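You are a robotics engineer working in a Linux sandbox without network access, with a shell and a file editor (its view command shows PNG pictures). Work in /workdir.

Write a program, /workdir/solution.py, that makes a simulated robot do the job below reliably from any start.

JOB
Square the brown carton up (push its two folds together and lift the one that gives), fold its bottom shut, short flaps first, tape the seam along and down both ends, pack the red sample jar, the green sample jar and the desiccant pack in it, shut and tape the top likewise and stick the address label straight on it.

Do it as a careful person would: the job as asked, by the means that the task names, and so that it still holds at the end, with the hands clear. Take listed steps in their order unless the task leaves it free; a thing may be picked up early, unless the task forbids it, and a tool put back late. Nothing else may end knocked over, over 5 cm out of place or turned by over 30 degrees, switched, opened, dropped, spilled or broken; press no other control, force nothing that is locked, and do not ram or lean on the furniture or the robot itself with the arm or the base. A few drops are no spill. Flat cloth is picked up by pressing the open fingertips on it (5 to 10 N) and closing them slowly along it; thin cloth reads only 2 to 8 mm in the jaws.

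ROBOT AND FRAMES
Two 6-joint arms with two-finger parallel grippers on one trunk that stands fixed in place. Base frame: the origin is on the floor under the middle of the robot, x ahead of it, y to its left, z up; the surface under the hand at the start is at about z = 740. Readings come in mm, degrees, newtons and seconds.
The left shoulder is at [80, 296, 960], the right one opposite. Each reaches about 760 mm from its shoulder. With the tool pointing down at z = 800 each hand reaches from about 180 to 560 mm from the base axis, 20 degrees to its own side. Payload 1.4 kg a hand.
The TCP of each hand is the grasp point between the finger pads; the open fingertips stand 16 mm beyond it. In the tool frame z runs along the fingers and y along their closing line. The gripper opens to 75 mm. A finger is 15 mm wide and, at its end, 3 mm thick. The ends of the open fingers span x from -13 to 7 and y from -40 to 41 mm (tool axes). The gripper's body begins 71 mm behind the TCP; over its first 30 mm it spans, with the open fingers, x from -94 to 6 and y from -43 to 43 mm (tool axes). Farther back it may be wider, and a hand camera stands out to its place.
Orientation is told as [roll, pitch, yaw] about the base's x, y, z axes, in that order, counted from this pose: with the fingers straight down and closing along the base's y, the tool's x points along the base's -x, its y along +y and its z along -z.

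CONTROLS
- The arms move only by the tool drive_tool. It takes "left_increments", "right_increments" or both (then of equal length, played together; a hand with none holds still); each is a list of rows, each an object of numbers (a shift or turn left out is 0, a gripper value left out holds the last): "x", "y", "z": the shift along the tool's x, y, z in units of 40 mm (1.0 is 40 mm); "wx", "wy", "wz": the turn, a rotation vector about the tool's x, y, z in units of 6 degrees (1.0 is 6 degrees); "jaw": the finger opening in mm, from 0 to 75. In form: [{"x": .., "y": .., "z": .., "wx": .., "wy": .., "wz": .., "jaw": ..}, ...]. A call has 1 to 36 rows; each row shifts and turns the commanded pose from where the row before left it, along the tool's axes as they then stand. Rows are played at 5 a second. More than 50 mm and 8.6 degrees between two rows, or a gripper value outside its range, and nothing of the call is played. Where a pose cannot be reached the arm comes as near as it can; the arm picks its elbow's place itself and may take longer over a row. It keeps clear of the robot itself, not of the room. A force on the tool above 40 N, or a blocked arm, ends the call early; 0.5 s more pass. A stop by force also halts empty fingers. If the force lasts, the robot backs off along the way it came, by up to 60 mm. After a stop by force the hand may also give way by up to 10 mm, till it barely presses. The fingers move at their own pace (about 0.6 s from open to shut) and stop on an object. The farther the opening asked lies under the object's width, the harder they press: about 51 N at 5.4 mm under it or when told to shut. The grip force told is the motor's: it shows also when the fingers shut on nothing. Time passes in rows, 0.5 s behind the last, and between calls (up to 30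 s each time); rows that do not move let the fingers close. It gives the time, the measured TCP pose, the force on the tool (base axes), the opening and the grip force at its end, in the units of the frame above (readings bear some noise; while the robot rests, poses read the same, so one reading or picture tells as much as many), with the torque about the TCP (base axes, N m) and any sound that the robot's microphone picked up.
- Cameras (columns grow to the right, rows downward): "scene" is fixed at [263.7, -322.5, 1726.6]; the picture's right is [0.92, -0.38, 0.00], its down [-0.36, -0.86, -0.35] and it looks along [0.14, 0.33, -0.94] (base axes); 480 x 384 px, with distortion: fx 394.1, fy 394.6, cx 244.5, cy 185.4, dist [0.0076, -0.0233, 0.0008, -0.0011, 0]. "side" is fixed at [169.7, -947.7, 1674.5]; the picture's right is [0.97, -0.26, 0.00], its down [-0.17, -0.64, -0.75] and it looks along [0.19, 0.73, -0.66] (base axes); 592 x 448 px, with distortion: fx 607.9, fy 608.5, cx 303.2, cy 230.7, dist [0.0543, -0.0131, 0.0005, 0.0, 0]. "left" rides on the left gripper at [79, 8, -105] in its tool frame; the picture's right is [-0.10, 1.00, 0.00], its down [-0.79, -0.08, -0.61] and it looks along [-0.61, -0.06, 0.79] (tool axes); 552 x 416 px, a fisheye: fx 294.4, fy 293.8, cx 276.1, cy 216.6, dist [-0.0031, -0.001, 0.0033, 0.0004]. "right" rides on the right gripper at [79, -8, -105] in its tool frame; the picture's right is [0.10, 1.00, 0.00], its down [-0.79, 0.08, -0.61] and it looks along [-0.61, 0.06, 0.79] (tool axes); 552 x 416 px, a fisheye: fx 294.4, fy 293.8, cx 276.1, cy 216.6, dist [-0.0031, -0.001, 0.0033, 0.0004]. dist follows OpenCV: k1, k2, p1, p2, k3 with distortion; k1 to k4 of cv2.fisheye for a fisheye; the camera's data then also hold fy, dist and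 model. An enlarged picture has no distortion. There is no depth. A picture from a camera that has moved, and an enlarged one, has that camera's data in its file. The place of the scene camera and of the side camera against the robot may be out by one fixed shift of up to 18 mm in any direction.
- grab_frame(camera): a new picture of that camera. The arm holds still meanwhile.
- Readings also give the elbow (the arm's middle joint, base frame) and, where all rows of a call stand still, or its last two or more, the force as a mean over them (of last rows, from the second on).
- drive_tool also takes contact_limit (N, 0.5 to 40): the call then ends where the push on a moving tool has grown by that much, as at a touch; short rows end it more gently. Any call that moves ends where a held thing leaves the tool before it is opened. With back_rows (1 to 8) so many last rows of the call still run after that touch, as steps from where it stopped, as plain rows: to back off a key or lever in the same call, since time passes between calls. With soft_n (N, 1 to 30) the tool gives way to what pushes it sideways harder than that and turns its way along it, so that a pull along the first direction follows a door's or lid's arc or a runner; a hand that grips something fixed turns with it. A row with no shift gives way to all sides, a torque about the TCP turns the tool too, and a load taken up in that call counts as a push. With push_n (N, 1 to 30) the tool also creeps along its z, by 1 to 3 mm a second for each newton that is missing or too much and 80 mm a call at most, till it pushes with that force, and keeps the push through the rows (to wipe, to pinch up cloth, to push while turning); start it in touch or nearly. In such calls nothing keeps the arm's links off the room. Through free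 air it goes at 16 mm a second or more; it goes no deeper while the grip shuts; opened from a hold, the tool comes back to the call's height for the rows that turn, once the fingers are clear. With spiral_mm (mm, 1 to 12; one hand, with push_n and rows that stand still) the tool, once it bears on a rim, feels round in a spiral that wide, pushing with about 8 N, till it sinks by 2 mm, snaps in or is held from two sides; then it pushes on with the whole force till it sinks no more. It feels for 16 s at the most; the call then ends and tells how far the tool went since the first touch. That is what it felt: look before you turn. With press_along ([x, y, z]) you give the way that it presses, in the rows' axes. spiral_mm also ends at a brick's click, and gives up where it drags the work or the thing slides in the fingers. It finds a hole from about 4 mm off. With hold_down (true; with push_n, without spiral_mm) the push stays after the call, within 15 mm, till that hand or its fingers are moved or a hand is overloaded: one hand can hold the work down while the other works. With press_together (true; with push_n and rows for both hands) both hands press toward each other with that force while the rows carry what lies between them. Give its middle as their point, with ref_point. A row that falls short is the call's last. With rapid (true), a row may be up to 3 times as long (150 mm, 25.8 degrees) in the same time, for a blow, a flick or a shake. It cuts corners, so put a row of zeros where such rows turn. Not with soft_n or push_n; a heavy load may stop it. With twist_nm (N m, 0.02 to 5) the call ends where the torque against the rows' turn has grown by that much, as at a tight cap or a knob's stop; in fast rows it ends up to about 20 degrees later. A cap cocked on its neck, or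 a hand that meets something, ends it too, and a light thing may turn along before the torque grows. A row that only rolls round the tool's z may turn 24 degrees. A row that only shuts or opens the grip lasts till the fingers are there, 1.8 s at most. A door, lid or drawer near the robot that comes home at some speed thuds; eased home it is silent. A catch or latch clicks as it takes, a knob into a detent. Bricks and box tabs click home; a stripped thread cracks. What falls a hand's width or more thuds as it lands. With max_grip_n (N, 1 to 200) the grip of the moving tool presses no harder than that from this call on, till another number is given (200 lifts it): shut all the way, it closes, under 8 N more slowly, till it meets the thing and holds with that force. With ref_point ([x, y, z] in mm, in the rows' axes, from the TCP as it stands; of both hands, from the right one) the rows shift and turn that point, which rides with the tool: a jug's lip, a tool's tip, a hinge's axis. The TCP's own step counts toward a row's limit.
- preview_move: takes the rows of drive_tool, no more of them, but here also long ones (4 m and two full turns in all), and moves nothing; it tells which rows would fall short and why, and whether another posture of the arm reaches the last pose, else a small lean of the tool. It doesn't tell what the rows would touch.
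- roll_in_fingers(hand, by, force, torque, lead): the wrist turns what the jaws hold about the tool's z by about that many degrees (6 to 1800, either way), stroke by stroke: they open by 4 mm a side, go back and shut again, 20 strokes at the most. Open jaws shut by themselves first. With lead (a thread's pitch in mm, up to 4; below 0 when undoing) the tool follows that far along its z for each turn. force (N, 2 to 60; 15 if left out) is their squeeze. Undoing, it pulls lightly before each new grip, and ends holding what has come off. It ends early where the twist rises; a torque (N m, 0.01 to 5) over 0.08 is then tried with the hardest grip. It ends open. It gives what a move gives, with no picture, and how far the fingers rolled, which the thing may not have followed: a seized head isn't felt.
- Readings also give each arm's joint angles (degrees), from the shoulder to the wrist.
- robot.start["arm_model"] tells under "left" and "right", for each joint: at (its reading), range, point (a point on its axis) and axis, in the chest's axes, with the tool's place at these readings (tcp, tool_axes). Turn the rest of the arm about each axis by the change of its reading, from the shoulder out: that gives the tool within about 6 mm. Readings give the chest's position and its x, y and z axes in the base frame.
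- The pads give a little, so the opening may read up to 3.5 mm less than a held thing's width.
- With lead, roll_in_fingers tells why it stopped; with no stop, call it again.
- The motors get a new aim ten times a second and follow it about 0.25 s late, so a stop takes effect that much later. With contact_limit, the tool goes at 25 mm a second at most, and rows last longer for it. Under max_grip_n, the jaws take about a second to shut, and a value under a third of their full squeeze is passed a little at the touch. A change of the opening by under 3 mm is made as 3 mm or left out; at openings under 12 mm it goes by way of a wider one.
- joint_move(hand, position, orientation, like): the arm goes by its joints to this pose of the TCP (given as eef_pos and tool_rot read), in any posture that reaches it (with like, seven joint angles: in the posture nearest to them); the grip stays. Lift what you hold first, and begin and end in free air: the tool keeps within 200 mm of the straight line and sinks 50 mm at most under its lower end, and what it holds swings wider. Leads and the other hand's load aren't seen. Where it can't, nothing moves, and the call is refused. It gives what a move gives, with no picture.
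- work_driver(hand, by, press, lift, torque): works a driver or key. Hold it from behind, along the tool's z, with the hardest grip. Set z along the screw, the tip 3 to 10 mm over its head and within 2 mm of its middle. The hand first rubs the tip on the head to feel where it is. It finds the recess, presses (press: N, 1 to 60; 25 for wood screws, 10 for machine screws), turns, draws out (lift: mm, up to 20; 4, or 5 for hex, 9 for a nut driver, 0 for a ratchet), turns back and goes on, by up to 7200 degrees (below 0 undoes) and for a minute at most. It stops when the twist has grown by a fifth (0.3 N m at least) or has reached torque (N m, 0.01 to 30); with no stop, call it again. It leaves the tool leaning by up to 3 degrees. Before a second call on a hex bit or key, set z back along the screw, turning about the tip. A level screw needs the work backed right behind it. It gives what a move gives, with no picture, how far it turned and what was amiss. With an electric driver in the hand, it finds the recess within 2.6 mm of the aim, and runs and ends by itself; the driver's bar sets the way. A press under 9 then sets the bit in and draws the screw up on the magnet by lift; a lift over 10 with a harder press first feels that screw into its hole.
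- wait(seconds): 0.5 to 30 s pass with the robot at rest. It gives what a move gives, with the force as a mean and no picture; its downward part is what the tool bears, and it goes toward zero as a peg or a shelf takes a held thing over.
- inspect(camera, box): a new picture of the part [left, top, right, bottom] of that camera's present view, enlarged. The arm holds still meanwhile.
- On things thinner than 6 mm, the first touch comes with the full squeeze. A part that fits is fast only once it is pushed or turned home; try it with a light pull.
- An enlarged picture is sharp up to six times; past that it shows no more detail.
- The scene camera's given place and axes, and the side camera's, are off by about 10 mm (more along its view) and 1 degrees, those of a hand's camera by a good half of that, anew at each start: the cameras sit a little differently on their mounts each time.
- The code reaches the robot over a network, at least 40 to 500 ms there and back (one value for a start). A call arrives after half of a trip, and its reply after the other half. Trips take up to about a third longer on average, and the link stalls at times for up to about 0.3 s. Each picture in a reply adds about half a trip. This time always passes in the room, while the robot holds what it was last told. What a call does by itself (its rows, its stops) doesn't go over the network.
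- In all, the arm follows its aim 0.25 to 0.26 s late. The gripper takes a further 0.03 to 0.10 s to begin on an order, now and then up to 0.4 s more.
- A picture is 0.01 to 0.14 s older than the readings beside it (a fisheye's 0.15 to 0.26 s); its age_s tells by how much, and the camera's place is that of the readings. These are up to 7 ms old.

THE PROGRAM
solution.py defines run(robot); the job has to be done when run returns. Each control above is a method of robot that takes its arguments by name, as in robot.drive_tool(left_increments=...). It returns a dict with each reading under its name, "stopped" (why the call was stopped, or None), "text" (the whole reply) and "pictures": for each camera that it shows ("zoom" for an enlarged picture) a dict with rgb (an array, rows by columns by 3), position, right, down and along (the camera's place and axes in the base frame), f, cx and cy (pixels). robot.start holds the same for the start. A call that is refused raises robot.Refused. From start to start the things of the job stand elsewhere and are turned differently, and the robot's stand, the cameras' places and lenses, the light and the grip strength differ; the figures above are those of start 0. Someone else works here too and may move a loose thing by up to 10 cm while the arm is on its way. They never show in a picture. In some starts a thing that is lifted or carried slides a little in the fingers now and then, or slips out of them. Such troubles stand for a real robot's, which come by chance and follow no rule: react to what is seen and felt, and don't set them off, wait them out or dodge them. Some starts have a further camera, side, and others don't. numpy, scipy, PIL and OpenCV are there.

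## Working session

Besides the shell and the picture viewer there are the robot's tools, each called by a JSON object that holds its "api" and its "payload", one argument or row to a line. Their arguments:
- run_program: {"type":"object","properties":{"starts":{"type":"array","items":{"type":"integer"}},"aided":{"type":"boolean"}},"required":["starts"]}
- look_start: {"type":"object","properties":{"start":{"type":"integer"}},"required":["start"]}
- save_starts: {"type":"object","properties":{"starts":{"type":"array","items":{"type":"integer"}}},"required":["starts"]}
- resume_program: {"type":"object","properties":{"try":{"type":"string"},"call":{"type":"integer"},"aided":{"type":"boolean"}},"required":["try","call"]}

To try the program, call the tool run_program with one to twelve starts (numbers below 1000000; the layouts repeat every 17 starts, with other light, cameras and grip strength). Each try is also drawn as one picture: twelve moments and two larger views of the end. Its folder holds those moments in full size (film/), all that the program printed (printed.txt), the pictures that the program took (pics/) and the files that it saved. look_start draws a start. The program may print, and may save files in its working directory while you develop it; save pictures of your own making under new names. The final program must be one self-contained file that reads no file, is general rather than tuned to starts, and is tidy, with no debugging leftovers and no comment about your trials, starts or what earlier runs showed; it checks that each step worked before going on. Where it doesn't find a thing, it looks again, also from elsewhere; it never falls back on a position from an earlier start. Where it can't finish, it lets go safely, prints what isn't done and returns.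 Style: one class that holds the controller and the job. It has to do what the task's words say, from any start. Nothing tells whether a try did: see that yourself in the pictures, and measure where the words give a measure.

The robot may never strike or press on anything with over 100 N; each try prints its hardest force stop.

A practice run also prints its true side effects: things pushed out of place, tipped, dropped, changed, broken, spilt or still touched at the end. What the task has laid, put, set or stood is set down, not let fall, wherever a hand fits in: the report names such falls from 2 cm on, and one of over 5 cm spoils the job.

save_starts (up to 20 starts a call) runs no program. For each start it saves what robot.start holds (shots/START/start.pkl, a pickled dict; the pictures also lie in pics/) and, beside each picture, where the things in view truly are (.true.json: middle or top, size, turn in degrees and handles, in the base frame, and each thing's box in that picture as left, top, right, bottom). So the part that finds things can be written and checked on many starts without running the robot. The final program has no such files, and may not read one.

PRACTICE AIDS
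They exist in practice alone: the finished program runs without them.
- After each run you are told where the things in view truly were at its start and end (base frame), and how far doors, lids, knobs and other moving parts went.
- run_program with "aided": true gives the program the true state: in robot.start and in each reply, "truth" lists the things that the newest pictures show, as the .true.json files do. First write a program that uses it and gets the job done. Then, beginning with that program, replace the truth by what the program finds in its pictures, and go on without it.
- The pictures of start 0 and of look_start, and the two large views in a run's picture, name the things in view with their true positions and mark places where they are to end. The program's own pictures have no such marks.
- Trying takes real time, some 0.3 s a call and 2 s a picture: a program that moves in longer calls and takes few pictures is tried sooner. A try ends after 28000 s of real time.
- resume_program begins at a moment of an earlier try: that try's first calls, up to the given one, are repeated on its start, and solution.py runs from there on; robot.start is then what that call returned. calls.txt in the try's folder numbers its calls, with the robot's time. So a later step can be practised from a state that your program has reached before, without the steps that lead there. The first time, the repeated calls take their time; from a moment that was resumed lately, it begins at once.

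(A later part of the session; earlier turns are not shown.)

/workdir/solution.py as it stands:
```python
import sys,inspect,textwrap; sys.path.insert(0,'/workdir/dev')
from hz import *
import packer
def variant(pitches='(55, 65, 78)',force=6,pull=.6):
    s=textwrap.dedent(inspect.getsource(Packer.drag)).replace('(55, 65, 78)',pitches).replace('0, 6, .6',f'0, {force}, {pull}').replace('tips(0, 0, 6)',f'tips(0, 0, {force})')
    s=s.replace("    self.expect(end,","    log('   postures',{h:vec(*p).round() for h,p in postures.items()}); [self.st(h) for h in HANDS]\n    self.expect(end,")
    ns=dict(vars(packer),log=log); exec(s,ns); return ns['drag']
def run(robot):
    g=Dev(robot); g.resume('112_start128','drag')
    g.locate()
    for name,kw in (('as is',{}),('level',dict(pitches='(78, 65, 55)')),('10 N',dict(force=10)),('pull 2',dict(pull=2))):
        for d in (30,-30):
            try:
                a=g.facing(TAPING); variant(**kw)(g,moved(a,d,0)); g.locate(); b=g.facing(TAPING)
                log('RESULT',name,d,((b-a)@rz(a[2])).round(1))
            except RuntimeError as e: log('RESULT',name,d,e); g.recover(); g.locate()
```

{"api": "resume_program", "payload": {
  "try": "112_start128",
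  "call": 241,
  "aided": true
}}

```text
start 128: the program ran to its end; ended at 681 s after 91 calls; force stops 0; side effects: none; picture: runs/114_start128/film.png
truly, at the start (base frame, mm): brown carton middle [503.0, -199.0, 742.0], turned -95.0 degrees; red sample jar middle [371.0, 117.0, 760.0], turned 11.0 degrees; brown carton inside top [458.0, -195.0, 823.0], turned -95.0 degrees; green sample jar middle [448.0, 181.0, 760.0], turned 72.0 degrees; desiccant pack middle [428.0, -8.0, 752.0], turned 50.0 degrees; address label middle [582.0, 83.0, 815.0], turned -74.0 degrees; brown carton left bottom flap middle [419.0, -156.0, 748.0], turned to 0.0 degrees (shut 90.0, open 0.0); brown carton front bottom flap middle [412.0, -191.0, 742.0], turned to 0.0 degrees (shut 90.0, open 0.0); brown carton left wall middle [506.0, -164.0, 748.0], turned to 2.0 degrees (shut 90.0, open 0.0); brown carton back bottom flap middle [398.0, -350.0, 751.0], turned to 0.0 degrees (shut 90.0, open 0.0); brown carton right bottom flap middle [399.0, -386.0, 745.0], turned to -0.0 degrees (shut 90.0, open 0.0); brown carton back wall middle [489.0, -358.0, 751.0], turned to 178.0 degrees (shut 90.0, open 0.0); brown carton left top flap middle [593.0, -171.0, 748.0], turned to 0.0 degrees (shut 90.0, open 0.0); brown carton right wall middle [486.0, -393.0, 745.0], turned to 2.0 degrees (shut 90.0, open 0.0); brown carton front top flap middle [594.0, -207.0, 742.0], turned to 0.0 degrees (shut 90.0, open 0.0); brown carton back top flap middle [580.0, -366.0, 751.0], turned to 0.0 degrees (shut 90.0, open 0.0)
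truly, at the end (base frame, mm): brown carton middle [403.0, -189.0, 871.0], turned -11.0 degrees; red sample jar middle [359.0, 177.0, 760.0], turned 11.0 degrees; brown carton inside top [419.0, -108.0, 916.0], turned -11.0 degrees; green sample jar middle [448.0, 181.0, 760.0], turned 72.0 degrees; desiccant pack middle [559.0, 234.0, 752.0], turned 60.0 degrees; address label middle [582.0, 83.0, 815.0], turned -74.0 degrees; brown carton front bottom flap middle [409.0, -157.0, 947.0], turned to 52.8 degrees (shut 90.0, open 0.0); brown carton left bottom flap middle [347.0, -96.0, 919.0], turned to 88.8 degrees (shut 90.0, open 0.0); brown carton back bottom flap middle [435.0, -61.0, 947.0], turned to 52.8 degrees (shut 90.0, open 0.0); brown carton left wall middle [307.0, -86.0, 871.0], turned to 87.6 degrees (shut 90.0, open 0.0); brown carton back wall middle [441.0, -29.0, 871.0], turned to 92.4 degrees (shut 90.0, open 0.0); brown carton right bottom flap middle [497.0, -122.0, 919.0], turned to 88.8 degrees (shut 90.0, open 0.0); label feeder middle [607.0, 90.0, 777.0], turned -74.0 degrees; brown carton back top flap middle [441.0, -30.0, 780.0], turned to 0.7 degrees (shut 90.0, open 0.0)
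truly, parts that move: brown carton left bottom flap turns from 90 (shut) to 0 (open) degrees: 0 at the start, 0 to 139.3 on the way, 88.8 at the end; brown carton front bottom flap turns from 90 (shut) to 0 (open) degrees: 0 at the start, -2.7 to 90.3 on the way, 52.8 at the end; brown carton left wall turns from 90 (shut) to 0 (open) degrees: 2 at the start, 2 to 101.8 on the way, 87.6 at the end; brown carton back bottom flap turns from 90 (shut) to 0 (open) degrees: 0 at the start, -2.1 to 90.3 on the way, 52.8 at the end; brown carton right bottom flap turns from 90 (shut) to 0 (open) degrees: -0 at the start, -0 to 137.5 on the way, 88.8 at the end; brown carton back wall turns from 90 (shut) to 0 (open) degrees: 178 at the start, 78.2 to 178 on the way, 92.4 at the end; brown carton left top flap turns from 90 (shut) to 0 (open) degrees: 0 at the start, 0 to 0 on the way, 0 at the end; brown carton right wall turns from 90 (shut) to 0 (open) degrees: 2 at the start, 2 to 101.8 on the way, 87.6 at the end
```

```bash
cd /workdir && cp solution.py dev/stub_drag.py; cp dev/solution_111.py solution.py; cut -c1-170 runs/114_start128/log.txt | grep -v "seen\|SOUND"; grep seen runs/114_start128/log.txt | cut -c1-60 | head -3
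```

```text
   postures {'left': array([-102.,   55.,    0.]), 'right': array([58., 55.,  0.])}
#249  l tip=[501.  -54.7 906.1] e=[4.3 1.  6.5] er=[-0.8 -1.6  0.3] F=[-3.   8.1 -0.8] w=0.0
#249  r tip=[ 410.8 -199.2  900.9] e=[ 3.3 -2.4  1.4] er=[-1.1 -1.4 -0.9] F=[-5.6 -3.1 -0.7] w=0.0
RESULT as is 30 [-0.1  1.3  1. ]
   postures {'left': array([-101.,   55.,    0.]), 'right': array([59., 55.,  0.])}
#260  l tip=[441.2 -19.4 891.5] e=[-3.3  2.6 -7.9] er=[1.  2.  0.3] F=[ 7.9  3.1 -0.7] w=0.0
#260  r tip=[ 354.4 -166.1  895. ] e=[-3.5 -1.4 -4.2] er=[-0.3  1.8 -0.1] F=[-1.1 -7.4 -0.7] w=0.0
RESULT as is -30 [0.2 1.  2. ]
   postures {'left': array([-99.,  65.,   0.]), 'right': array([61., 78.,  0.])}
#271  l tip=[495.4 -48.3 906.7] e=[0.6 1.8 7.1] er=[-0.7 -0.7  0.1] F=[-3.1  7.3 -1. ] w=0.0
#271  r tip=[ 416.5 -196.4  903.1] e=[ 3.3 -0.8  3.5] er=[-0.6 -1.5 -0.5] F=[-5.4 -3.2  1. ] w=0.0
RESULT level 30 [26.9  1.3  4.8]
   postures {'left': array([-94.,  65.,   0.]), 'right': array([66., 78.,  0.])}
#282  l tip=[453.3 -30.5 891.4] e=[-5.5  1.3 -8. ] er=[ 0.7  2.5 -0.1] F=[ 5.7  5.1 -0.7] w=0.0
#282  r tip=[ 395.9 -186.5  904.4] e=[ 6.  -2.9  4.6] er=[ 0.1 -1.7  0.1] F=[ 0.8 -7.6  0.2] w=0.0
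RESULT level -30 [-32.   -0.6   4.8]
   postures {'left': array([-110.,   55.,    0.]), 'right': array([70., 55.,  0.])}
#293  l tip=[479.3 -38.1 906.1] e=[0.4 1.  6.5] er=[-0.5 -0.6  0.4] F=[-2.9 11.9 -0.8] w=0.0
#293  r tip=[ 426.4 -197.5  902.1] e=[ 3.5 -1.3  2.5] er=[-0.3 -1.6 -0.2] F=[-6.  -7.9 -0.6] w=0.0
RESULT 10 N 30 [ 2.3 -0.4  2.2]
   postures {'left': array([-107.,   55.,    0.]), 'right': array([73., 55.,  0.])}
#304  l tip=[415.1 -16.  892.9] e=[-5.4  4.  -6.6] er=[ 0.7  2.3 -0.1] F=[ 7.6  9.2 -0.1] w=0.0
#304  r tip=[ 372.8 -178.4  901.1] e=[2.1 0.6 1.3] er=[1.  0.1 0.4] F=[  0.4 -11.2   0.3] w=0.0
RESULT 10 N -30 [2.1 3.3 3.9]
   postures {'left': array([-104.,   55.,    0.]), 'right': array([76., 55.,  0.])}
#315  l tip=[484.8 -32.8 906. ] e=[ 8.2 -0.7  6.5] er=[-0.8 -3.2  0.2] F=[-3.6  6.8 -1.4] w=0.0
#315  r tip=[ 447.8 -196.1  905. ] e=[10.4 -1.8  5.4] er=[-0.6 -3.5 -0.2] F=[-4.1 -3.5 -0.7] w=0.0
RESULT pull 2 30 [-0.5 -0.3  0.9]
   postures {'left': array([-103.,   55.,    0.]), 'right': array([77., 55.,  0.])}
#326  l tip=[403.7 -14.5 890.5] e=[-11.5   3.6  -8.9] er=[ 1.3  3.9 -0.5] F=[ 4.3  4.9 -0.4] w=0.0
#326  r tip=[ 371.1 -179.2  897.3] e=[-7.8  1.8 -2.2] er=[ 0.8  3.1 -0.1] F=[ 1.  -8.5  0.1] w=0.0
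RESULT pull 2 -30 [-1.3  1.1  2.1]
#244 seen [ 426 -110  -32   93   56   88   54   88] | bbf=53
#255 seen [ 427 -109  -31   93   56   88   55   88] | bbf=53
#266 seen [ 428 -108  -29   92   56   88   55   88] | bbf=53
```

```bash
cd /workdir
sed -n '/def stick_label/,/self.look_for/p;1,28p' src/g_label.py | head -40; python3 - <<'EOF'
import re,glob
for f in sorted(glob.glob('/workdir/runs/10[146]_start*/log.txt')):
    step=None; seq=[]; last=None
    for l in list(open(f))+['#0 t=0 -> end']:
        m=re.search(r'-> (\w+)',l)
        if m:
            if step in('stick_label','roll_quarter','tape','press_long') and len(seq)>2: print(f[14:25],step,' > '.join(seq[:-1]))
            step=m[1]; seq=seq[-1:]
        m=re.search(r'seen \[ *(-?\d+) +(-?\d+) +(-?\d+)',l)
        if m and 'label seen' not in l: seq.append(','.join(m.groups()))
EOF
```

```text
    # ---- the label

    def see_label(self, origin, axes):
        """The label's place in a plane over the carton, or None."""
        camera = self.view(self.shoot('scene', origin, 200))
        camera |= {'position': (camera['position'] - origin) @ axes, 'axes': axes.T @ camera['axes']}
        parts = [('bare', 2, 0, 0, 57, 38), ('bare', -1, 0, 0, 69, 50)]
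        place, score = self.match([camera], (0, 0), (95, 70), 0, parts, range(-24, 25, 4), 1)
        return place if score > .5 else None

    def take_label(self):
        """Pinch the end that stands out from the feeder and draw the label off; the carton may have to make way."""
        self.look_for('label')
        feeder = self.place['label']

        def plan(option):
            self.things['carton'] = self.boards(np.r_[self.stations[TAPING] - option[0] * EY, self.carton[3:]])
            points = (-95, 0, 82), (-40, 0, 72), (-70, 0, 84), (-110, 0, 160)
            return {LEFT: [local(feeder, point, aim(0, *option[1:])) for point in points]}

        option = self.choose(product((0, 40, 70, 100), (65, 55), (90, -90)), plan, without=('feeder',), opening=48)
        path = plan(option)[LEFT]
        self.expect()
        self.bring(TAPING, option[0])
        self.transit(LEFT, path[0], jaw=48)
        self.move({LEFT: path[1]}, step=8, hold=1)
        sheet = np.array(list(product((-17, 40, 97), (-38, 38), [0]))) @ (rz(feeder[2]) @ ry(40)).T
    def stick_label(self):
        """Lay the label on a long flap, along the seam, and pin it there while the left hand lets go."""
        if not self.held:
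            self.take_label()
        place, top = self.facing(TAPING), HINGE[UPRIGHT] + CARD
        roll = -90 * np.sign(self.load[LEFT][-1, 1])

        def lay(x, z):
            return local(place, (x, 0, top + z), aim(0, 70, roll))

        def pin(z, force=0):
            return local(place, (36, 0, top + z), aim(108, 35), -force * EZ)
101_start60 stick_label 454,-138,-34 > 455,-227,-34
101_start69 stick_label 455,-134,-34 > 455,-161,-39
101_start72 stick_label 452,-134,-35 > 453,-198,-34
104_start75 tape 434,-198,-16 > 439,-173,-33 > 444,-166,-34 > 444,-166,-35
104_start76 stick_label 448,-138,-33 > 453,-172,-33
104_start80 tape 476,-143,-25 > 473,-140,-31
104_start80 tape 481,-143,-27 > 459,-133,-33
104_start81 stick_label 447,-136,-35 > 444,-222,-39
106_start10 press_long 458,-134,144 > 450,-133,-34
106_start10 tape 435,-159,-21 > 443,-118,-31 > 444,-119,-33
106_start10 press_long 457,-137,144 > 448,-136,-33
106_start75 press_long 459,-163,145 > 452,-165,-34
106_start75 tape 427,-188,-20 > 435,-145,-32
106_start75 press_long 457,-170,144 > 451,-170,-35
106_start75 stick_label 452,-169,-35 > 451,-227,-37
106_start80 press_long 460,-132,145 > 454,-130,-33
106_start80 tape 425,-151,-19 > 440,-118,-31
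106_start80 press_long 459,-141,143 > 454,-141,-35
106_start85 press_long 459,-135,145 > 450,-137,-32
106_start85 tape 423,-160,-18 > 437,-117,-32
106_start85 press_long 455,-139,144 > 450,-139,-35
106_start85 tape 479,-164,-46 > 458,-130,-34
106_start86 press_long 463,-131,145 > 459,-130,-35
106_start86 tape 432,-148,-19 > 441,-115,-28
106_start86 press_long 459,-136,145 > 456,-137,-35
106_start86 stick_label 457,-136,-36 > 456,-165,-34
106_start88 press_long 459,-135,144 > 454,-134,-34
106_start88 tape 425,-152,-21 > 443,-116,-33
106_start88 press_long 459,-141,143 > 454,-141,-35
106_start89 press_long 461,-134,144 > 455,-135,-35
106_start89 tape 436,-159,-20 > 445,-118,-30
106_start89 press_long 464,-136,144 > 456,-136,-34
106_start89 tape 485,-158,-44 > 457,-129,-32
106_start89 stick_label 457,-128,-32 > 456,-199,-34
106_start90 press_long 458,-134,145 > 452,-135,-34
106_start90 tape 426,-155,-21 > 433,-112,-31
106_start90 press_long 457,-140,144 > 453,-140,-35
106_start94 press_long 453,-134,144 > 446,-134,-34
106_start94 tape 431,-165,-19 > 442,-119,-31
106_start94 press_long 456,-140,144 > 448,-140,-33
106_start94 tape 478,-169,-44 > 460,-134,-29
106_start94 stick_label 463,-134,-29 > 454,-231,-36
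106_start95 press_long 460,-134,144 > 448,-135,-31
106_start95 tape 428,-161,-18 > 442,-117,-32
106_start95 press_long 461,-134,144 > 452,-133,-32
106_start95 tape 481,-157,-44 > 460,-132,-32
106_start98 press_long 454,-135,145 > 444,-138,-31
106_start98 tape 426,-168,-18 > 438,-121,-30
106_start98 press_long 456,-142,144 > 447,-143,-33
106_start98 tape 475,-170,-43 > 461,-137,-31
106_start98 stick_label 464,-135,-31 > 447,-227,-35
106_start99 press_long 451,-137,144 > 444,-137,-33
106_start99 tape 418,-158,-21 > 429,-110,-36 > 455,-130,-37
106_start99 press_long 456,-140,144 > 448,-141,-33
```

```bash
cd /workdir; cmp solution.py dev/solution_111.py && echo same; wc -l solution.py; grep -n "def drag" -A70 src/d_erect.py
```

```text
same
1991 solution.py
124:    def drag(self, goal):
125-        """Slide the carton some way toward a place: flat, under two fingertips; standing, between them."""
126-        now, flat = self.footprint(), self.stance == LYING
127-        clear = 40 + 160 * cs(self.carton[3])[1] * flat
128-        end = now + (goal - now) / max(1, abs(goal[2] - now[2]) / 45)
129-        middle = (now[2] + end[2]) / 2
130-        first = 0 if flat else middle if self.stance == ON_END else wrap(middle + 5, 90) - 5
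131-        holds = [(0, first)] if self.stance in (LYING, ON_END) else product((0, -.35, -.7), (first, first + 90))
132-
133-        def tip(hand, posture, share, gap=0, force=0, pull=0):
134-            ahead, side, _ = (rz(square - middle) * (along, SIDE[hand], 0)).T
135-            point = 105 * side + 9 * EZ if flat else (side + ahead) * (118.4, 83.4, 0) + (HINGE[self.stance] - 22) * EZ
136-            out = EZ if flat else side
137-            before, after = (now + (end - now) * f for f in (share, share + .01))
138-            here, there = spot(before, point + gap * out), spot(after, point + gap * out)
139-            onward = (there - here) / (norm(there - here) + .05)
140-            return way(here, aim(*posture), pull * onward - force * rz(before[2]) @ out)
141-
142-        def tips(*arguments):
143-            return {hand: tip(hand, postures[hand], *arguments) for hand in HANDS}
144-
145-        for along, square in holds:
146-            postures = {hand: self.best(
147-                [(heading, pitch) for pitch in (10, 25, 40, 55) for heading in (0, -25, -50, 25)] if flat else
148-                [(square - SIDE[hand] * turn, pitch, SIDE[hand] * roll)
149-                 for roll, pitches in product((0, 45), ((55, 65, 78), (42, 30)))
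150-                 for turn in (90, 70, 110, 55, 125, 45, 35) for pitch in pitches],
151-                lambda posture: {hand: [tip(hand, posture, f, gap, 6) for f in (0, 1) for gap in (0, clear)]},
152-                opening=0) for hand in HANDS}
153-            if all(postures.values()):
154-                break
155-        require(all(postures.values()), 'the hands cannot get at the carton')
156-        self.approach(tips(0, clear), 0)
157-        sliding = [tips(f, 0, 6, .6 + 3 * flat) for f in np.linspace(0, 1, 6)]
158-        self.move(both(tips(0, 1), tips(0, 0, 6), *sliding), step=10, hold=2)
159-        self.expect(end, 2 if flat else None)
160-        self.move(both(tips(1), tips(1, clear)))
161-
162-    def open_tube(self):
163-        """Push the two folds together and lift the right one."""
164-        wall = moved(self.carton, 0, 80)
165-        self.approach(self.folds(wall, 0, 0, 40, 18), 0)
166-        self.move(self.folds(wall, 0, 0, out=18, floor=(-3, -6)), step=4, hold=1)
167-        floor = [self.point(hand)[2] - TABLE for hand in HANDS]
168-
169-        def push(angle, force, lift=0, out=0):
170-            return self.folds(wall, angle, force, lift, out, floor)
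171-
172-        def span():
173-            return norm(self.point(LEFT) - self.point(RIGHT))
174-
175-        self.move(both(push(0, 1, 4), push(0, 6, 5)), step=2.5)
176-        self.move(push(0, 12, 5), step=5, hold=1)
177-        flat = span()
178-        require(380 < flat < 410, 'the folds are not between the fingers')
179-        self.move(both(push(0, 14, 20), push(0, self.strength, 20)), step=5, hold=2)
180-        self.move(both(push(10, self.strength - 3, 4), push(15, 15, 2), push(30, 9)), step=10, hold=1)
181-        if span() > flat - 5:
182-            self.strength = min(self.strength + 2, 29)
183-            return self.move(both(push(0, 8, 4), push(0, 0, 4), push(0, 0, 40, 18)), step=10)
184-        self.rival = self.stance, self.carton.copy()
185-        self.expect(moved(wall, 0, -60), 42)
186-        self.move(both(push(50, 6), push(70, 5), push(85, 4), push(100, 4)), step=10, hold=1)
187-        self.move(both(push(80, 0), push(60, 0), push(40, 0, 0, 10), push(35, 0, 20, 25), push(35, 0, 70, 35)), step=12)
188-
189-    def lock_tube(self):
190-        """Press the tube square and fold in a short bottom flap, which keeps it so."""
191-        shear, aimed = self.carton[3], 90
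192-        span = (231, 234.5, 237)[self.tries[LYING, 'lock_tube'] % 3]
193-        wall = moved(self.carton, 0, 80 * cs(shear)[0])
194-        self.approach(self.squaring(wall, shear, out=38, lift=50), {LEFT: 0, RIGHT: 75})
```

```bash
cd /workdir; cat dev/stub_drag.py | tail -40
```

```text
import sys,inspect,textwrap; sys.path.insert(0,'/workdir/dev')
from hz import *
import packer
def variant(pitches='(55, 65, 78)',force=6,pull=.6):
    s=textwrap.dedent(inspect.getsource(Packer.drag)).replace('(55, 65, 78)',pitches).replace('0, 6, .6',f'0, {force}, {pull}').replace('tips(0, 0, 6)',f'tips(0, 0, {force})')
    s=s.replace("    self.expect(end,","    log('   postures',{h:vec(*p).round() for h,p in postures.items()}); [self.st(h) for h in HANDS]\n    self.expect(end,")
    ns=dict(vars(packer),log=log); exec(s,ns); return ns['drag']
def run(robot):
    g=Dev(robot); g.resume('112_start128','drag')
    g.locate()
    for name,kw in (('as is',{}),('level',dict(pitches='(78, 65, 55)')),('10 N',dict(force=10)),('pull 2',dict(pull=2))):
        for d in (30,-30):
            try:
                a=g.facing(TAPING); variant(**kw)(g,moved(a,d,0)); g.locate(); b=g.facing(TAPING)
                log('RESULT',name,d,((b-a)@rz(a[2])).round(1))
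            except RuntimeError as e: log('RESULT',name,d,e); g.recover(); g.locate()
```

```bash
cd /workdir; sed -n 1,123p src/d_erect.py
```

```text
    # ---- erecting the carton

    @staticmethod
    def folds(wall, angle, force, lift=0, out=0, floor=(4, 0)):
        """Both hands on the flat carton's folds, the right one swung up about the lower wall's edge."""
        c, s = cs(angle)
        lean = ry(-25) @ rx(-35) if angle < 40 else ry(-30) @ rx(-52)
        point = (-20, -115 - (163 - min(angle, 5)) * c - 7 * s - out, floor[1] + lift + 138 * s)
        return {LEFT: local(wall, (-20, 118 + out, floor[0] + lift * (out > 0)), lean @ DOWN,
                            (0, -force, -(3 + force / 6) * (force > 0))),
                RIGHT: local(wall, point, ry(-lift / 4 * (out > 0)) @ rx(max(angle - 10, 0) / 3) @ DOWN, (0, force, 0))}

    def squaring(self, wall, angle, force=0, weight=0, out=0, lift=0):
        """The left hand as a stop, and the right one's open fingers astride the tube's upper edge:
        one pushes the wall up, and the other comes down on the roof only to put a weight on it."""
        c, s = cs(angle)
        point = (-20, -115 - max(136 * c, 160 * c - 12) - CARD * s - out, 160 * s - (36 if weight else 21) + lift)
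        axes = ry(-lift / 4) @ rx(36 if weight else 25) @ DOWN
        return {LEFT: self.folds(wall, 0, force, lift, out / 2)[LEFT],
                RIGHT: local(wall, point, axes, (0, force, -weight), OUTER, (-.061 * weight, 0, 0))}

    @staticmethod
    def locking(wall, angle, force=0, off=4):
        """The left hand on the lying tube's left flap."""
        c, s = cs(angle)
        return local(wall, (-47 - 68 * c - off * s, 115 - 68 * s + off * c, 42),
                     aim(angle * 2 / 3 - 80 - min(wall[2], 0), 60, 65 + angle * 2 / 9), (force * s, -force * c, 0))

    def standing(self, tube):
        """The place at which a lying tube is stood on end."""
        return self.stations[90] + (-15, 0, max(0, -tube[2] / 2))

    def raising(self, tube, heading, share, up=18, back=0):
        """The left hand on the lying tube's upper flap, some share of the way to standing it on end."""
        (c, s), tilt = cs(tube[3]), ry(90 * share)
        point = tilt @ (-112, 96 - 80 * c, 80 * s + CARD / 2) + EZ * (vec(84, 131) @ cs(90 * share) + up)
        place = tube[:3] + (self.standing(tube) - (0, 0, 90) - tube[:3]) * share
        pitch = min(87, 74 + 50 * share - back / 8 * (share == 0))
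        return local(place, point, tilt @ aim(heading, pitch, 90), at=(0, 0, back))

    def plan_opening(self, flat):
        wall = moved(flat, 0, 80)
        start, hold = self.folds(wall, 0, 0, out=18), self.squaring(wall, 89, 3, 23)
        return both(start, self.folds(wall, 0, 25, 18), self.folds(wall, 100, 4), self.folds(wall, 35, 0, 20, 25),
                    self.squaring(wall, 36, out=34),
                    *(hold | {LEFT: self.locking(wall, *stage)} for stage in ((0, 0, 25), (30, 4), (105, 5.5))))

    @staticmethod
    def ground(start, end, half=(127, 193)):
        """Points on the ground that the carton covers between two places."""
        grid = np.array(list(product(*(np.linspace(-size, size, 2 + size // 10) for size in half), [15])))
        return np.concatenate([spot(place, grid) for place in np.linspace(start, end, 6)])

    def leeway(self, start, end, names=('feeder', 'placard')):
        return distance(self.ground(start, end), joined(self.things[name] for name in names)).min() - 4

    def choose_stations(self):
        """The places at which the standing carton is worked: with its seam across, for taping, and half turned over."""
        for heading, depth, first, reach, gap in ((90, 105, -160, (60, 230), 55), (TAPING, 112, -130, (0, 0), 160)):
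            places = [vec(max(455, self.near_edge + depth), first - y, heading) for y in range(0, 71, 10)]
            self.stations[heading] = max(places, key=lambda place: min(gap, distance(
                vec(*place[:2] + reach, TABLE)[None], self.things['feeder'])[0]))
        self.stations[ROLLING] = vec(540, self.stations[TAPING][1] - 20, ROLLING)

    def footprint(self):
        """The carton's place; while it lies, the one that it has when pressed flat."""
        return moved(self.carton, 0, 80 * (cs(self.carton[3])[0] - 1) * (self.stance == LYING))

    def misplaced(self):
        """Whether the half open tube lies where the hands cannot square it."""
        room = self.room(self.plan_opening(self.footprint()), ('carton', 'gun', *GOODS), 0)
        return abs(self.carton[2]) > 20 or room < -1

    def choose_flat(self):
        """The place at which the flat carton is opened."""
        now = self.footprint()
        places = [vec(*place) for place in product((445, 460, 430), range(-290, -100, 15), (0, -10, 10))]
        places.sort(key=lambda place: norm((place - now) * (.3, .3, 1)) + norm((place - (445, -200, 0)) * (1, .5, 3)))

        def room(place, without=('gun', *GOODS)):
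            return min(self.room(self.plan_opening(place), ('carton', *without), 0), self.leeway(place, place))

        if (abs(now - (445, -200, 0)) < (35, 105, 14)).all() and room(now) > 4:
            return now
        best = next((place for without in ((), GOODS, ('gun', *GOODS)) for place in places if room(place, without) > 7),
                    max(places[:40], key=room))
        return now if norm((best - now) * (1, 1, 2)) < 10 and room(now) > -1 else best

    def make_room(self, paths=(), ways=()):
        """Put aside the gun and the goods that lie where the carton or the hands have to go, or behind the carton.
        The ways are the places through which the flat carton will pass.  Returns points in that zone."""
        zone = np.concatenate([
            *(self.ground(place, place + (0, 0, 150), (120, 85)) for place in self.stations.values()),
            self.ground(*[self.stations[TAPING] + (155, 0, -TAPING)] * 2, (70, 110)), *map(self.ground, ways, ways[1:]),
            *(self.body(hand, waypoint, opening=20)[0] for hand in paths for waypoint in paths[hand])])
        zone = zone[zone[:, 2] < TABLE + 80]
        for name in ('gun', *GOODS) * 2:
            if name in self.things and distance(zone, self.things[name]).min() < 8:
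                self.look_for(name)
                if name == 'gun':
                    self.ready_gun(zone, [])
                elif not self.inside(self.place[name]):
                    self.put_aside(name, zone)
                self.park()
        return zone

    def plan_slide(self, goal):
        """Places through which the flat carton gets to a goal, past the fixed things and if it can be past all."""
        now = self.footprint()
        vias = product((goal[0], now[0]), (goal[1], now[1], -250, -290), (goal[2], now[2], (goal[2] + now[2]) / 2))
        places = [now, goal, *(via for via in map(np.array, vias) if min(norm(via - now), norm(via - goal)) > 20)]
        costs = cdist(places, places) + 80
        for names in (('feeder', 'placard'), ['gun'], *([name] for name in GOODS)):
            least = min(8, self.leeway(now, now, names) - 1, self.leeway(goal, goal, names) - 1)
            for i, j in combinations(range(len(places)), 2):
                short = max(0, least - self.leeway(places[i], places[j], names))
                costs[[i, j], [j, i]] += (200 + 100 * short * (len(names) > 1)) * (short > 0)
        before, order = dijkstra(costs, indices=1, return_predecessors=True)[1], [0]
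        while order[-1] != 1:
            order.append(before[order[-1]])
        return [places[k] for k in order]
```

```bash
cd /workdir; cat src/h_job.py src/z_tail.py
```

```text
    # ---- the job

    def next_step(self):
        """The step that the state of the job calls for, or None when all is done."""
        if self.carton is None:
            return self.calibrate
        if 'anything' in self.things:
            return self.survey
        if self.fallen:
            return self.level_pack
        shear, long, short = self.carton[3], self.carton[[4, 6]], self.carton[[5, 7]]
        if self.stance == LYING:
            if abs(shear - 90) < 4.5 + self.tries[LYING, 'lock_tube'] and short[0] > 42:
                return self.stand_up
            return self.open_flat if shear < 10 or shear < 62 and self.misplaced() else self.lock_tube
        if self.taped and self.stance != UPRIGHT:
            return self.roll_quarter
        if self.stance == UPRIGHT and len(self.packed) < len(GOODS):
            return self.pack
        if self.stance not in self.taped:
            if self.stroked and self.shut():
                return self.inspect_tape
            if long.min() < 22:
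                return self.fold_near if long.max() > 22 else self.fold_far if short.min() > 62 else self.fold_short
            return self.tape if long.min() > 42 and self.tries[self.stance, 'press_long'] else self.press_long
        if self.labelled != 'stuck':
            return self.press_label if self.labelled else self.stick_label
        return self.return_gun if self.gun_astray() else None

    def withdraw(self, hand):
        """Draw a hand back the way that leaves it the most room, and then up."""
        position, axes = self.target[hand][:2]
        ways = [-axes[:, 2], EZ, EZ - axes[:, 2], EZ / 2 - EX, EZ / 2 + EY * SIDE[hand]]
        paths = [[(position + direction / norm(direction) * length + up * EZ, axes, np.zeros(6))
                  for length, up in ((35, 0), (70, 0), (70, rise))] for rise in (90, 30) for direction in ways]
        path = self.best(paths, lambda path: {hand: path}, good=4, least=-30, without=())
        if path and min(self.solve(hand, waypoint)[1] for waypoint in path) > 1:
            self.move({hand: path}, step=10)

    def recover(self, keep=('label',)):
        """Stop pushing, let go of the carton, put back what is held and take the hands aside."""
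        count = 3 + int(max(self.rows_between(hand, self.command[hand], self.joints(hand), 10, 3) for hand in HANDS))
        self.play({hand: list(np.linspace(self.command[hand], self.joints(hand), count)[1:]) for hand in HANDS})
        self.resync_targets()
        holder, name, put_back = self.held or (None, None, None)
        if name in ('gun', *GOODS) and self.width(holder) < 12:
            at = self.point(holder, np.zeros(3))
            self.note(name, self.place[name] if name == 'gun' else vec(*at[:2], self.place[name][2]))
            self.release(holder, 60)
            self.fallen = self.fallen or name == 'pack'
        for hand in (RIGHT, LEFT):
            if norm(self.command[hand] - PARKED[hand]) > 8:
                if hand != holder and self.jaw[hand] == 0 and self.width(hand) > 1.5:
                    self.grip(hand, 40)
                with suppress(RuntimeError):
                    self.withdraw(hand)
        if self.held and name not in keep:
            self.park(OTHER[holder])
            put_back()
        self.park()
        for hand in HANDS:
            self.anchor(hand)

    def work(self):
        """Take step after step, and after each look at what it has made of the carton."""
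        troubles, troubled = 0, False
        while troubles < 15:
            try:
                if troubled:
                    self.recover()
                if self.carton is not None and 'anything' not in self.things:
                    self.locate()
                step, self.slack, troubled = self.next_step(), 17 if troubled else 27, False
                if step is None:
                    return print('The carton is packed, taped and labelled.')
                self.tries[self.stance, step.__name__] += 1
                if self.tries[self.stance, step.__name__] > 14:
                    break
                step()
            except (RuntimeError, self.robot.Refused) as trouble:
                print('Trouble:', trouble)
                troubles, troubled = troubles + 1, True
        self.give_up()

    def give_up(self):
        """Let go where things stand, and tell what is not done."""
        for _ in range(3):
            with suppress(RuntimeError, self.robot.Refused):
                self.recover(keep=())
                break
        done = {'squaring the carton up': self.stance != LYING, 'taping the bottom': INVERTED in self.taped,
                'packing the goods': len(self.packed) == len(GOODS), 'taping the top': UPRIGHT in self.taped,
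                'sticking the label on': self.labelled == 'stuck', 'putting the tape gun back': not self.gun_astray()}
        print('Not done:', ', '.join(part for part in done if not done[part]))


def run(robot):
    with warnings.catch_warnings():
        warnings.simplefilter('ignore')
        Packer(robot).work()
```

```bash
cd /workdir; grep -n "def bring" -A40 src/*.py; grep -n "self.bring\|self.drag(" src/*.py; grep -n "def best" -A30 src/b_arm.py
```

```text
src/e_close.py:19:    def bring(self, heading, shift=0, slack=0):
src/e_close.py-20-        """Slide and turn the standing carton to a station: folded, between the fingertips; open, by a long flap."""
src/e_close.py-21-        for _ in range(4):
src/e_close.py-22-            now, goal = self.facing(heading), self.stations[heading] - shift * EY
src/e_close.py-23-            near = norm((now - goal) * (.7, 1, 2.5)) < self.slack + slack
src/e_close.py-24-            if near and now[0] > self.near_edge + 85 * (heading == TAPING):
src/e_close.py-25-                return
src/e_close.py-26-            self.make_room()
src/e_close.py-27-            if self.carton[[4, 6]].min() > 22:
src/e_close.py-28-                self.drag(goal)
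src/e_close.py-29-                self.locate()
src/e_close.py-30-                continue
src/e_close.py-31-            goal = now + (goal - now) / max(1, abs(goal[2] - now[2]) / 70)
src/e_close.py-32-
src/e_close.py-33-            def path(grasp):
src/e_close.py-34-                hand, side, turn, along, pitch = grasp
src/e_close.py-35-                angle = self.carton[5 + side]
src/e_close.py-36-
src/e_close.py-37-                def at(share, up, back=0):
src/e_close.py-38-                    return self.on_flap(now + (goal - now) * share + (0, 0, turn), side * round(cs(turn)[0]), angle,
src/e_close.py-39-                                        along, pitch, 0, up, back)
src/e_close.py-40-
src/e_close.py-41-                sliding = [at(f, 4) for f in np.linspace(0, 1, 6)]
src/e_close.py-42-                return {hand: [at(0, 30, 45), at(0, 0), *sliding, at(1, -2), at(1, 30, 45)]}
src/e_close.py-43-
src/e_close.py-44-            grasps = product((RIGHT, LEFT), (-1, 1), (0, 180), (0, 40, -40, 90), (20, 35, 50, 65))
src/e_close.py-45-            (hand, path), = path(self.choose(sorted(grasps, key=lambda g: abs(g[3])), path)).items()
src/e_close.py-46-            self.approach({hand: path[0]}, 60)
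src/e_close.py-47-            self.move({hand: path[1]})
src/e_close.py-48-            self.pinch_card(hand)
src/e_close.py-49-            self.expect(goal)
src/e_close.py-50-            self.move({hand: path[2:-1]}, hold=1)
src/e_close.py-51-            self.grip(hand, 50)
src/e_close.py-52-            self.move({hand: path[-1]})
src/e_close.py-53-            self.locate()
src/e_close.py-54-        raise RuntimeError('the carton does not get to its station')
src/e_close.py-55-
src/e_close.py-56-    def fold_pair(self, place, flaps, hinge, reach, torque, end, postures):
src/e_close.py-57-        """Overbend the flaps to the left and right of a place, both at once so that the carton does not slide.
src/e_close.py-58-        One that is ahead is pressed nearer to its hinge and harder."""
src/e_close.py-59-        rest = dict(zip(HANDS, self.carton[flaps]))
src/d_erect.py:227:            self.drag(places[1])
src/e_close.py:28:                self.drag(goal)
src/e_close.py:83:        self.bring(90, slack=20)
src/e_close.py:100:        self.bring(90)
src/e_close.py:120:        self.bring(90)
src/e_close.py:135:        self.bring(TAPING)
src/e_close.py:236:        self.bring(TAPING)
src/e_close.py:319:        self.bring(heading, slack=16 * (self.stance == ON_END))
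src/f_fill.py:172:        self.bring(heading)
src/g_label.py:25:        self.bring(TAPING, option[0])
257:    def best(self, options, plan, good=8, least=0, **settings):
258-        """The first of the options whose plan has room enough, else the one with the most, else None."""
259-        best = None
260-        for option in options:
261-            room = self.room(plan(option), enough=least, **settings)
262-            if room > least:
263-                best, least = option, room
264-            if least >= good:
265-                break
266-        return best
267-
268-    def choose(self, options, plan, **settings):
269-        option = self.best(options, plan, **settings)
270-        require(option is not None, 'no posture fits')
271-        return option
272-
273-    def park(self, *hands):
274-        """Take the hands aside, to where their cameras watch the carton."""
275-        for hand in hands or sorted(HANDS, key=lambda hand: -self.point(hand)[2]):
276-            if norm(self.command[hand] - PARKED[hand]) > 1:
277-                self.transit(hand, (*self.pose(hand, PARKED[hand]), np.zeros(6)))
278-
279-    def approach(self, waypoints, jaw):
280-        """Bring the hands up to the carton, and make sure that it is still in its place."""
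281-        for hand, waypoint in waypoints.items():
282-            self.transit(hand, waypoint, jaw[hand] if isinstance(jaw, dict) else jaw)
283-        self.glance(*waypoints)
284-
285-    def anchor(self, hand):
286-        """Make the robot's own commanded pose equal to ours."""
287-        position, axes = forward(hand, self.command[hand])[:2]
```

```bash
cd /workdir; for d in runs/112_start*; do echo == $d; cat $d/printed.txt | head -20; done
```

```text
== runs/112_start127
Trouble: stopped in row 11 (left hand): the force on the tool passed its limit at 40 N (the readings are from after the stop); the commanded pose is now the measured one
The carton is packed, taped and labelled.
== runs/112_start128
Trouble: stopped in row 9 (right hand): the held thing left the tool; the commanded pose is now the measured one
Trouble: the carton does not get to its station
Trouble: the carton does not get to its station
Trouble: the carton does not get to its station
Trouble: the carton does not get to its station
Trouble: the carton does not get to its station
Trouble: stopped in row 6 (right hand): the held thing left the tool; the commanded pose is now the measured one
The carton is packed, taped and labelled.
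== runs/112_start129
The carton is packed, taped and labelled.
== runs/112_start130
The carton is packed, taped and labelled.
== runs/112_start131
Trouble: the green has been moved
The carton is packed, taped and labelled.
== runs/112_start132
Trouble: the green is not in the fingers
Trouble: stopped in row 4 (right hand): the held thing left the tool; the commanded pose is now the measured one
Trouble: stopped in row 9 (right hand): the held thing left the tool; the commanded pose is now the measured one
The carton is packed, taped and labelled.
== runs/112_start133
Trouble: stopped in row 6 (left hand): the held thing left the tool; the commanded pose is now the measured one
The carton is packed, taped and labelled.
== runs/112_start134
Trouble: stopped in row 12 (left hand): the force on the tool passed its limit at 40 N (the readings are from after the stop); the commanded pose is now the measured one
The carton is packed, taped and labelled.
== runs/112_start135
Trouble: stopped in row 23 (left hand): the arm was blocked (hand on something outside); the commanded pose is now the measured one
The carton is packed, taped and labelled.
== runs/112_start136
The carton is packed, taped and labelled.
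== runs/112_start137
Trouble: the red has been moved
The carton is packed, taped and labelled.
== runs/112_start138
Trouble: stopped in row 6 (right hand): the held thing left the tool; the commanded pose is now the measured one
The carton is packed, taped and labelled.
```

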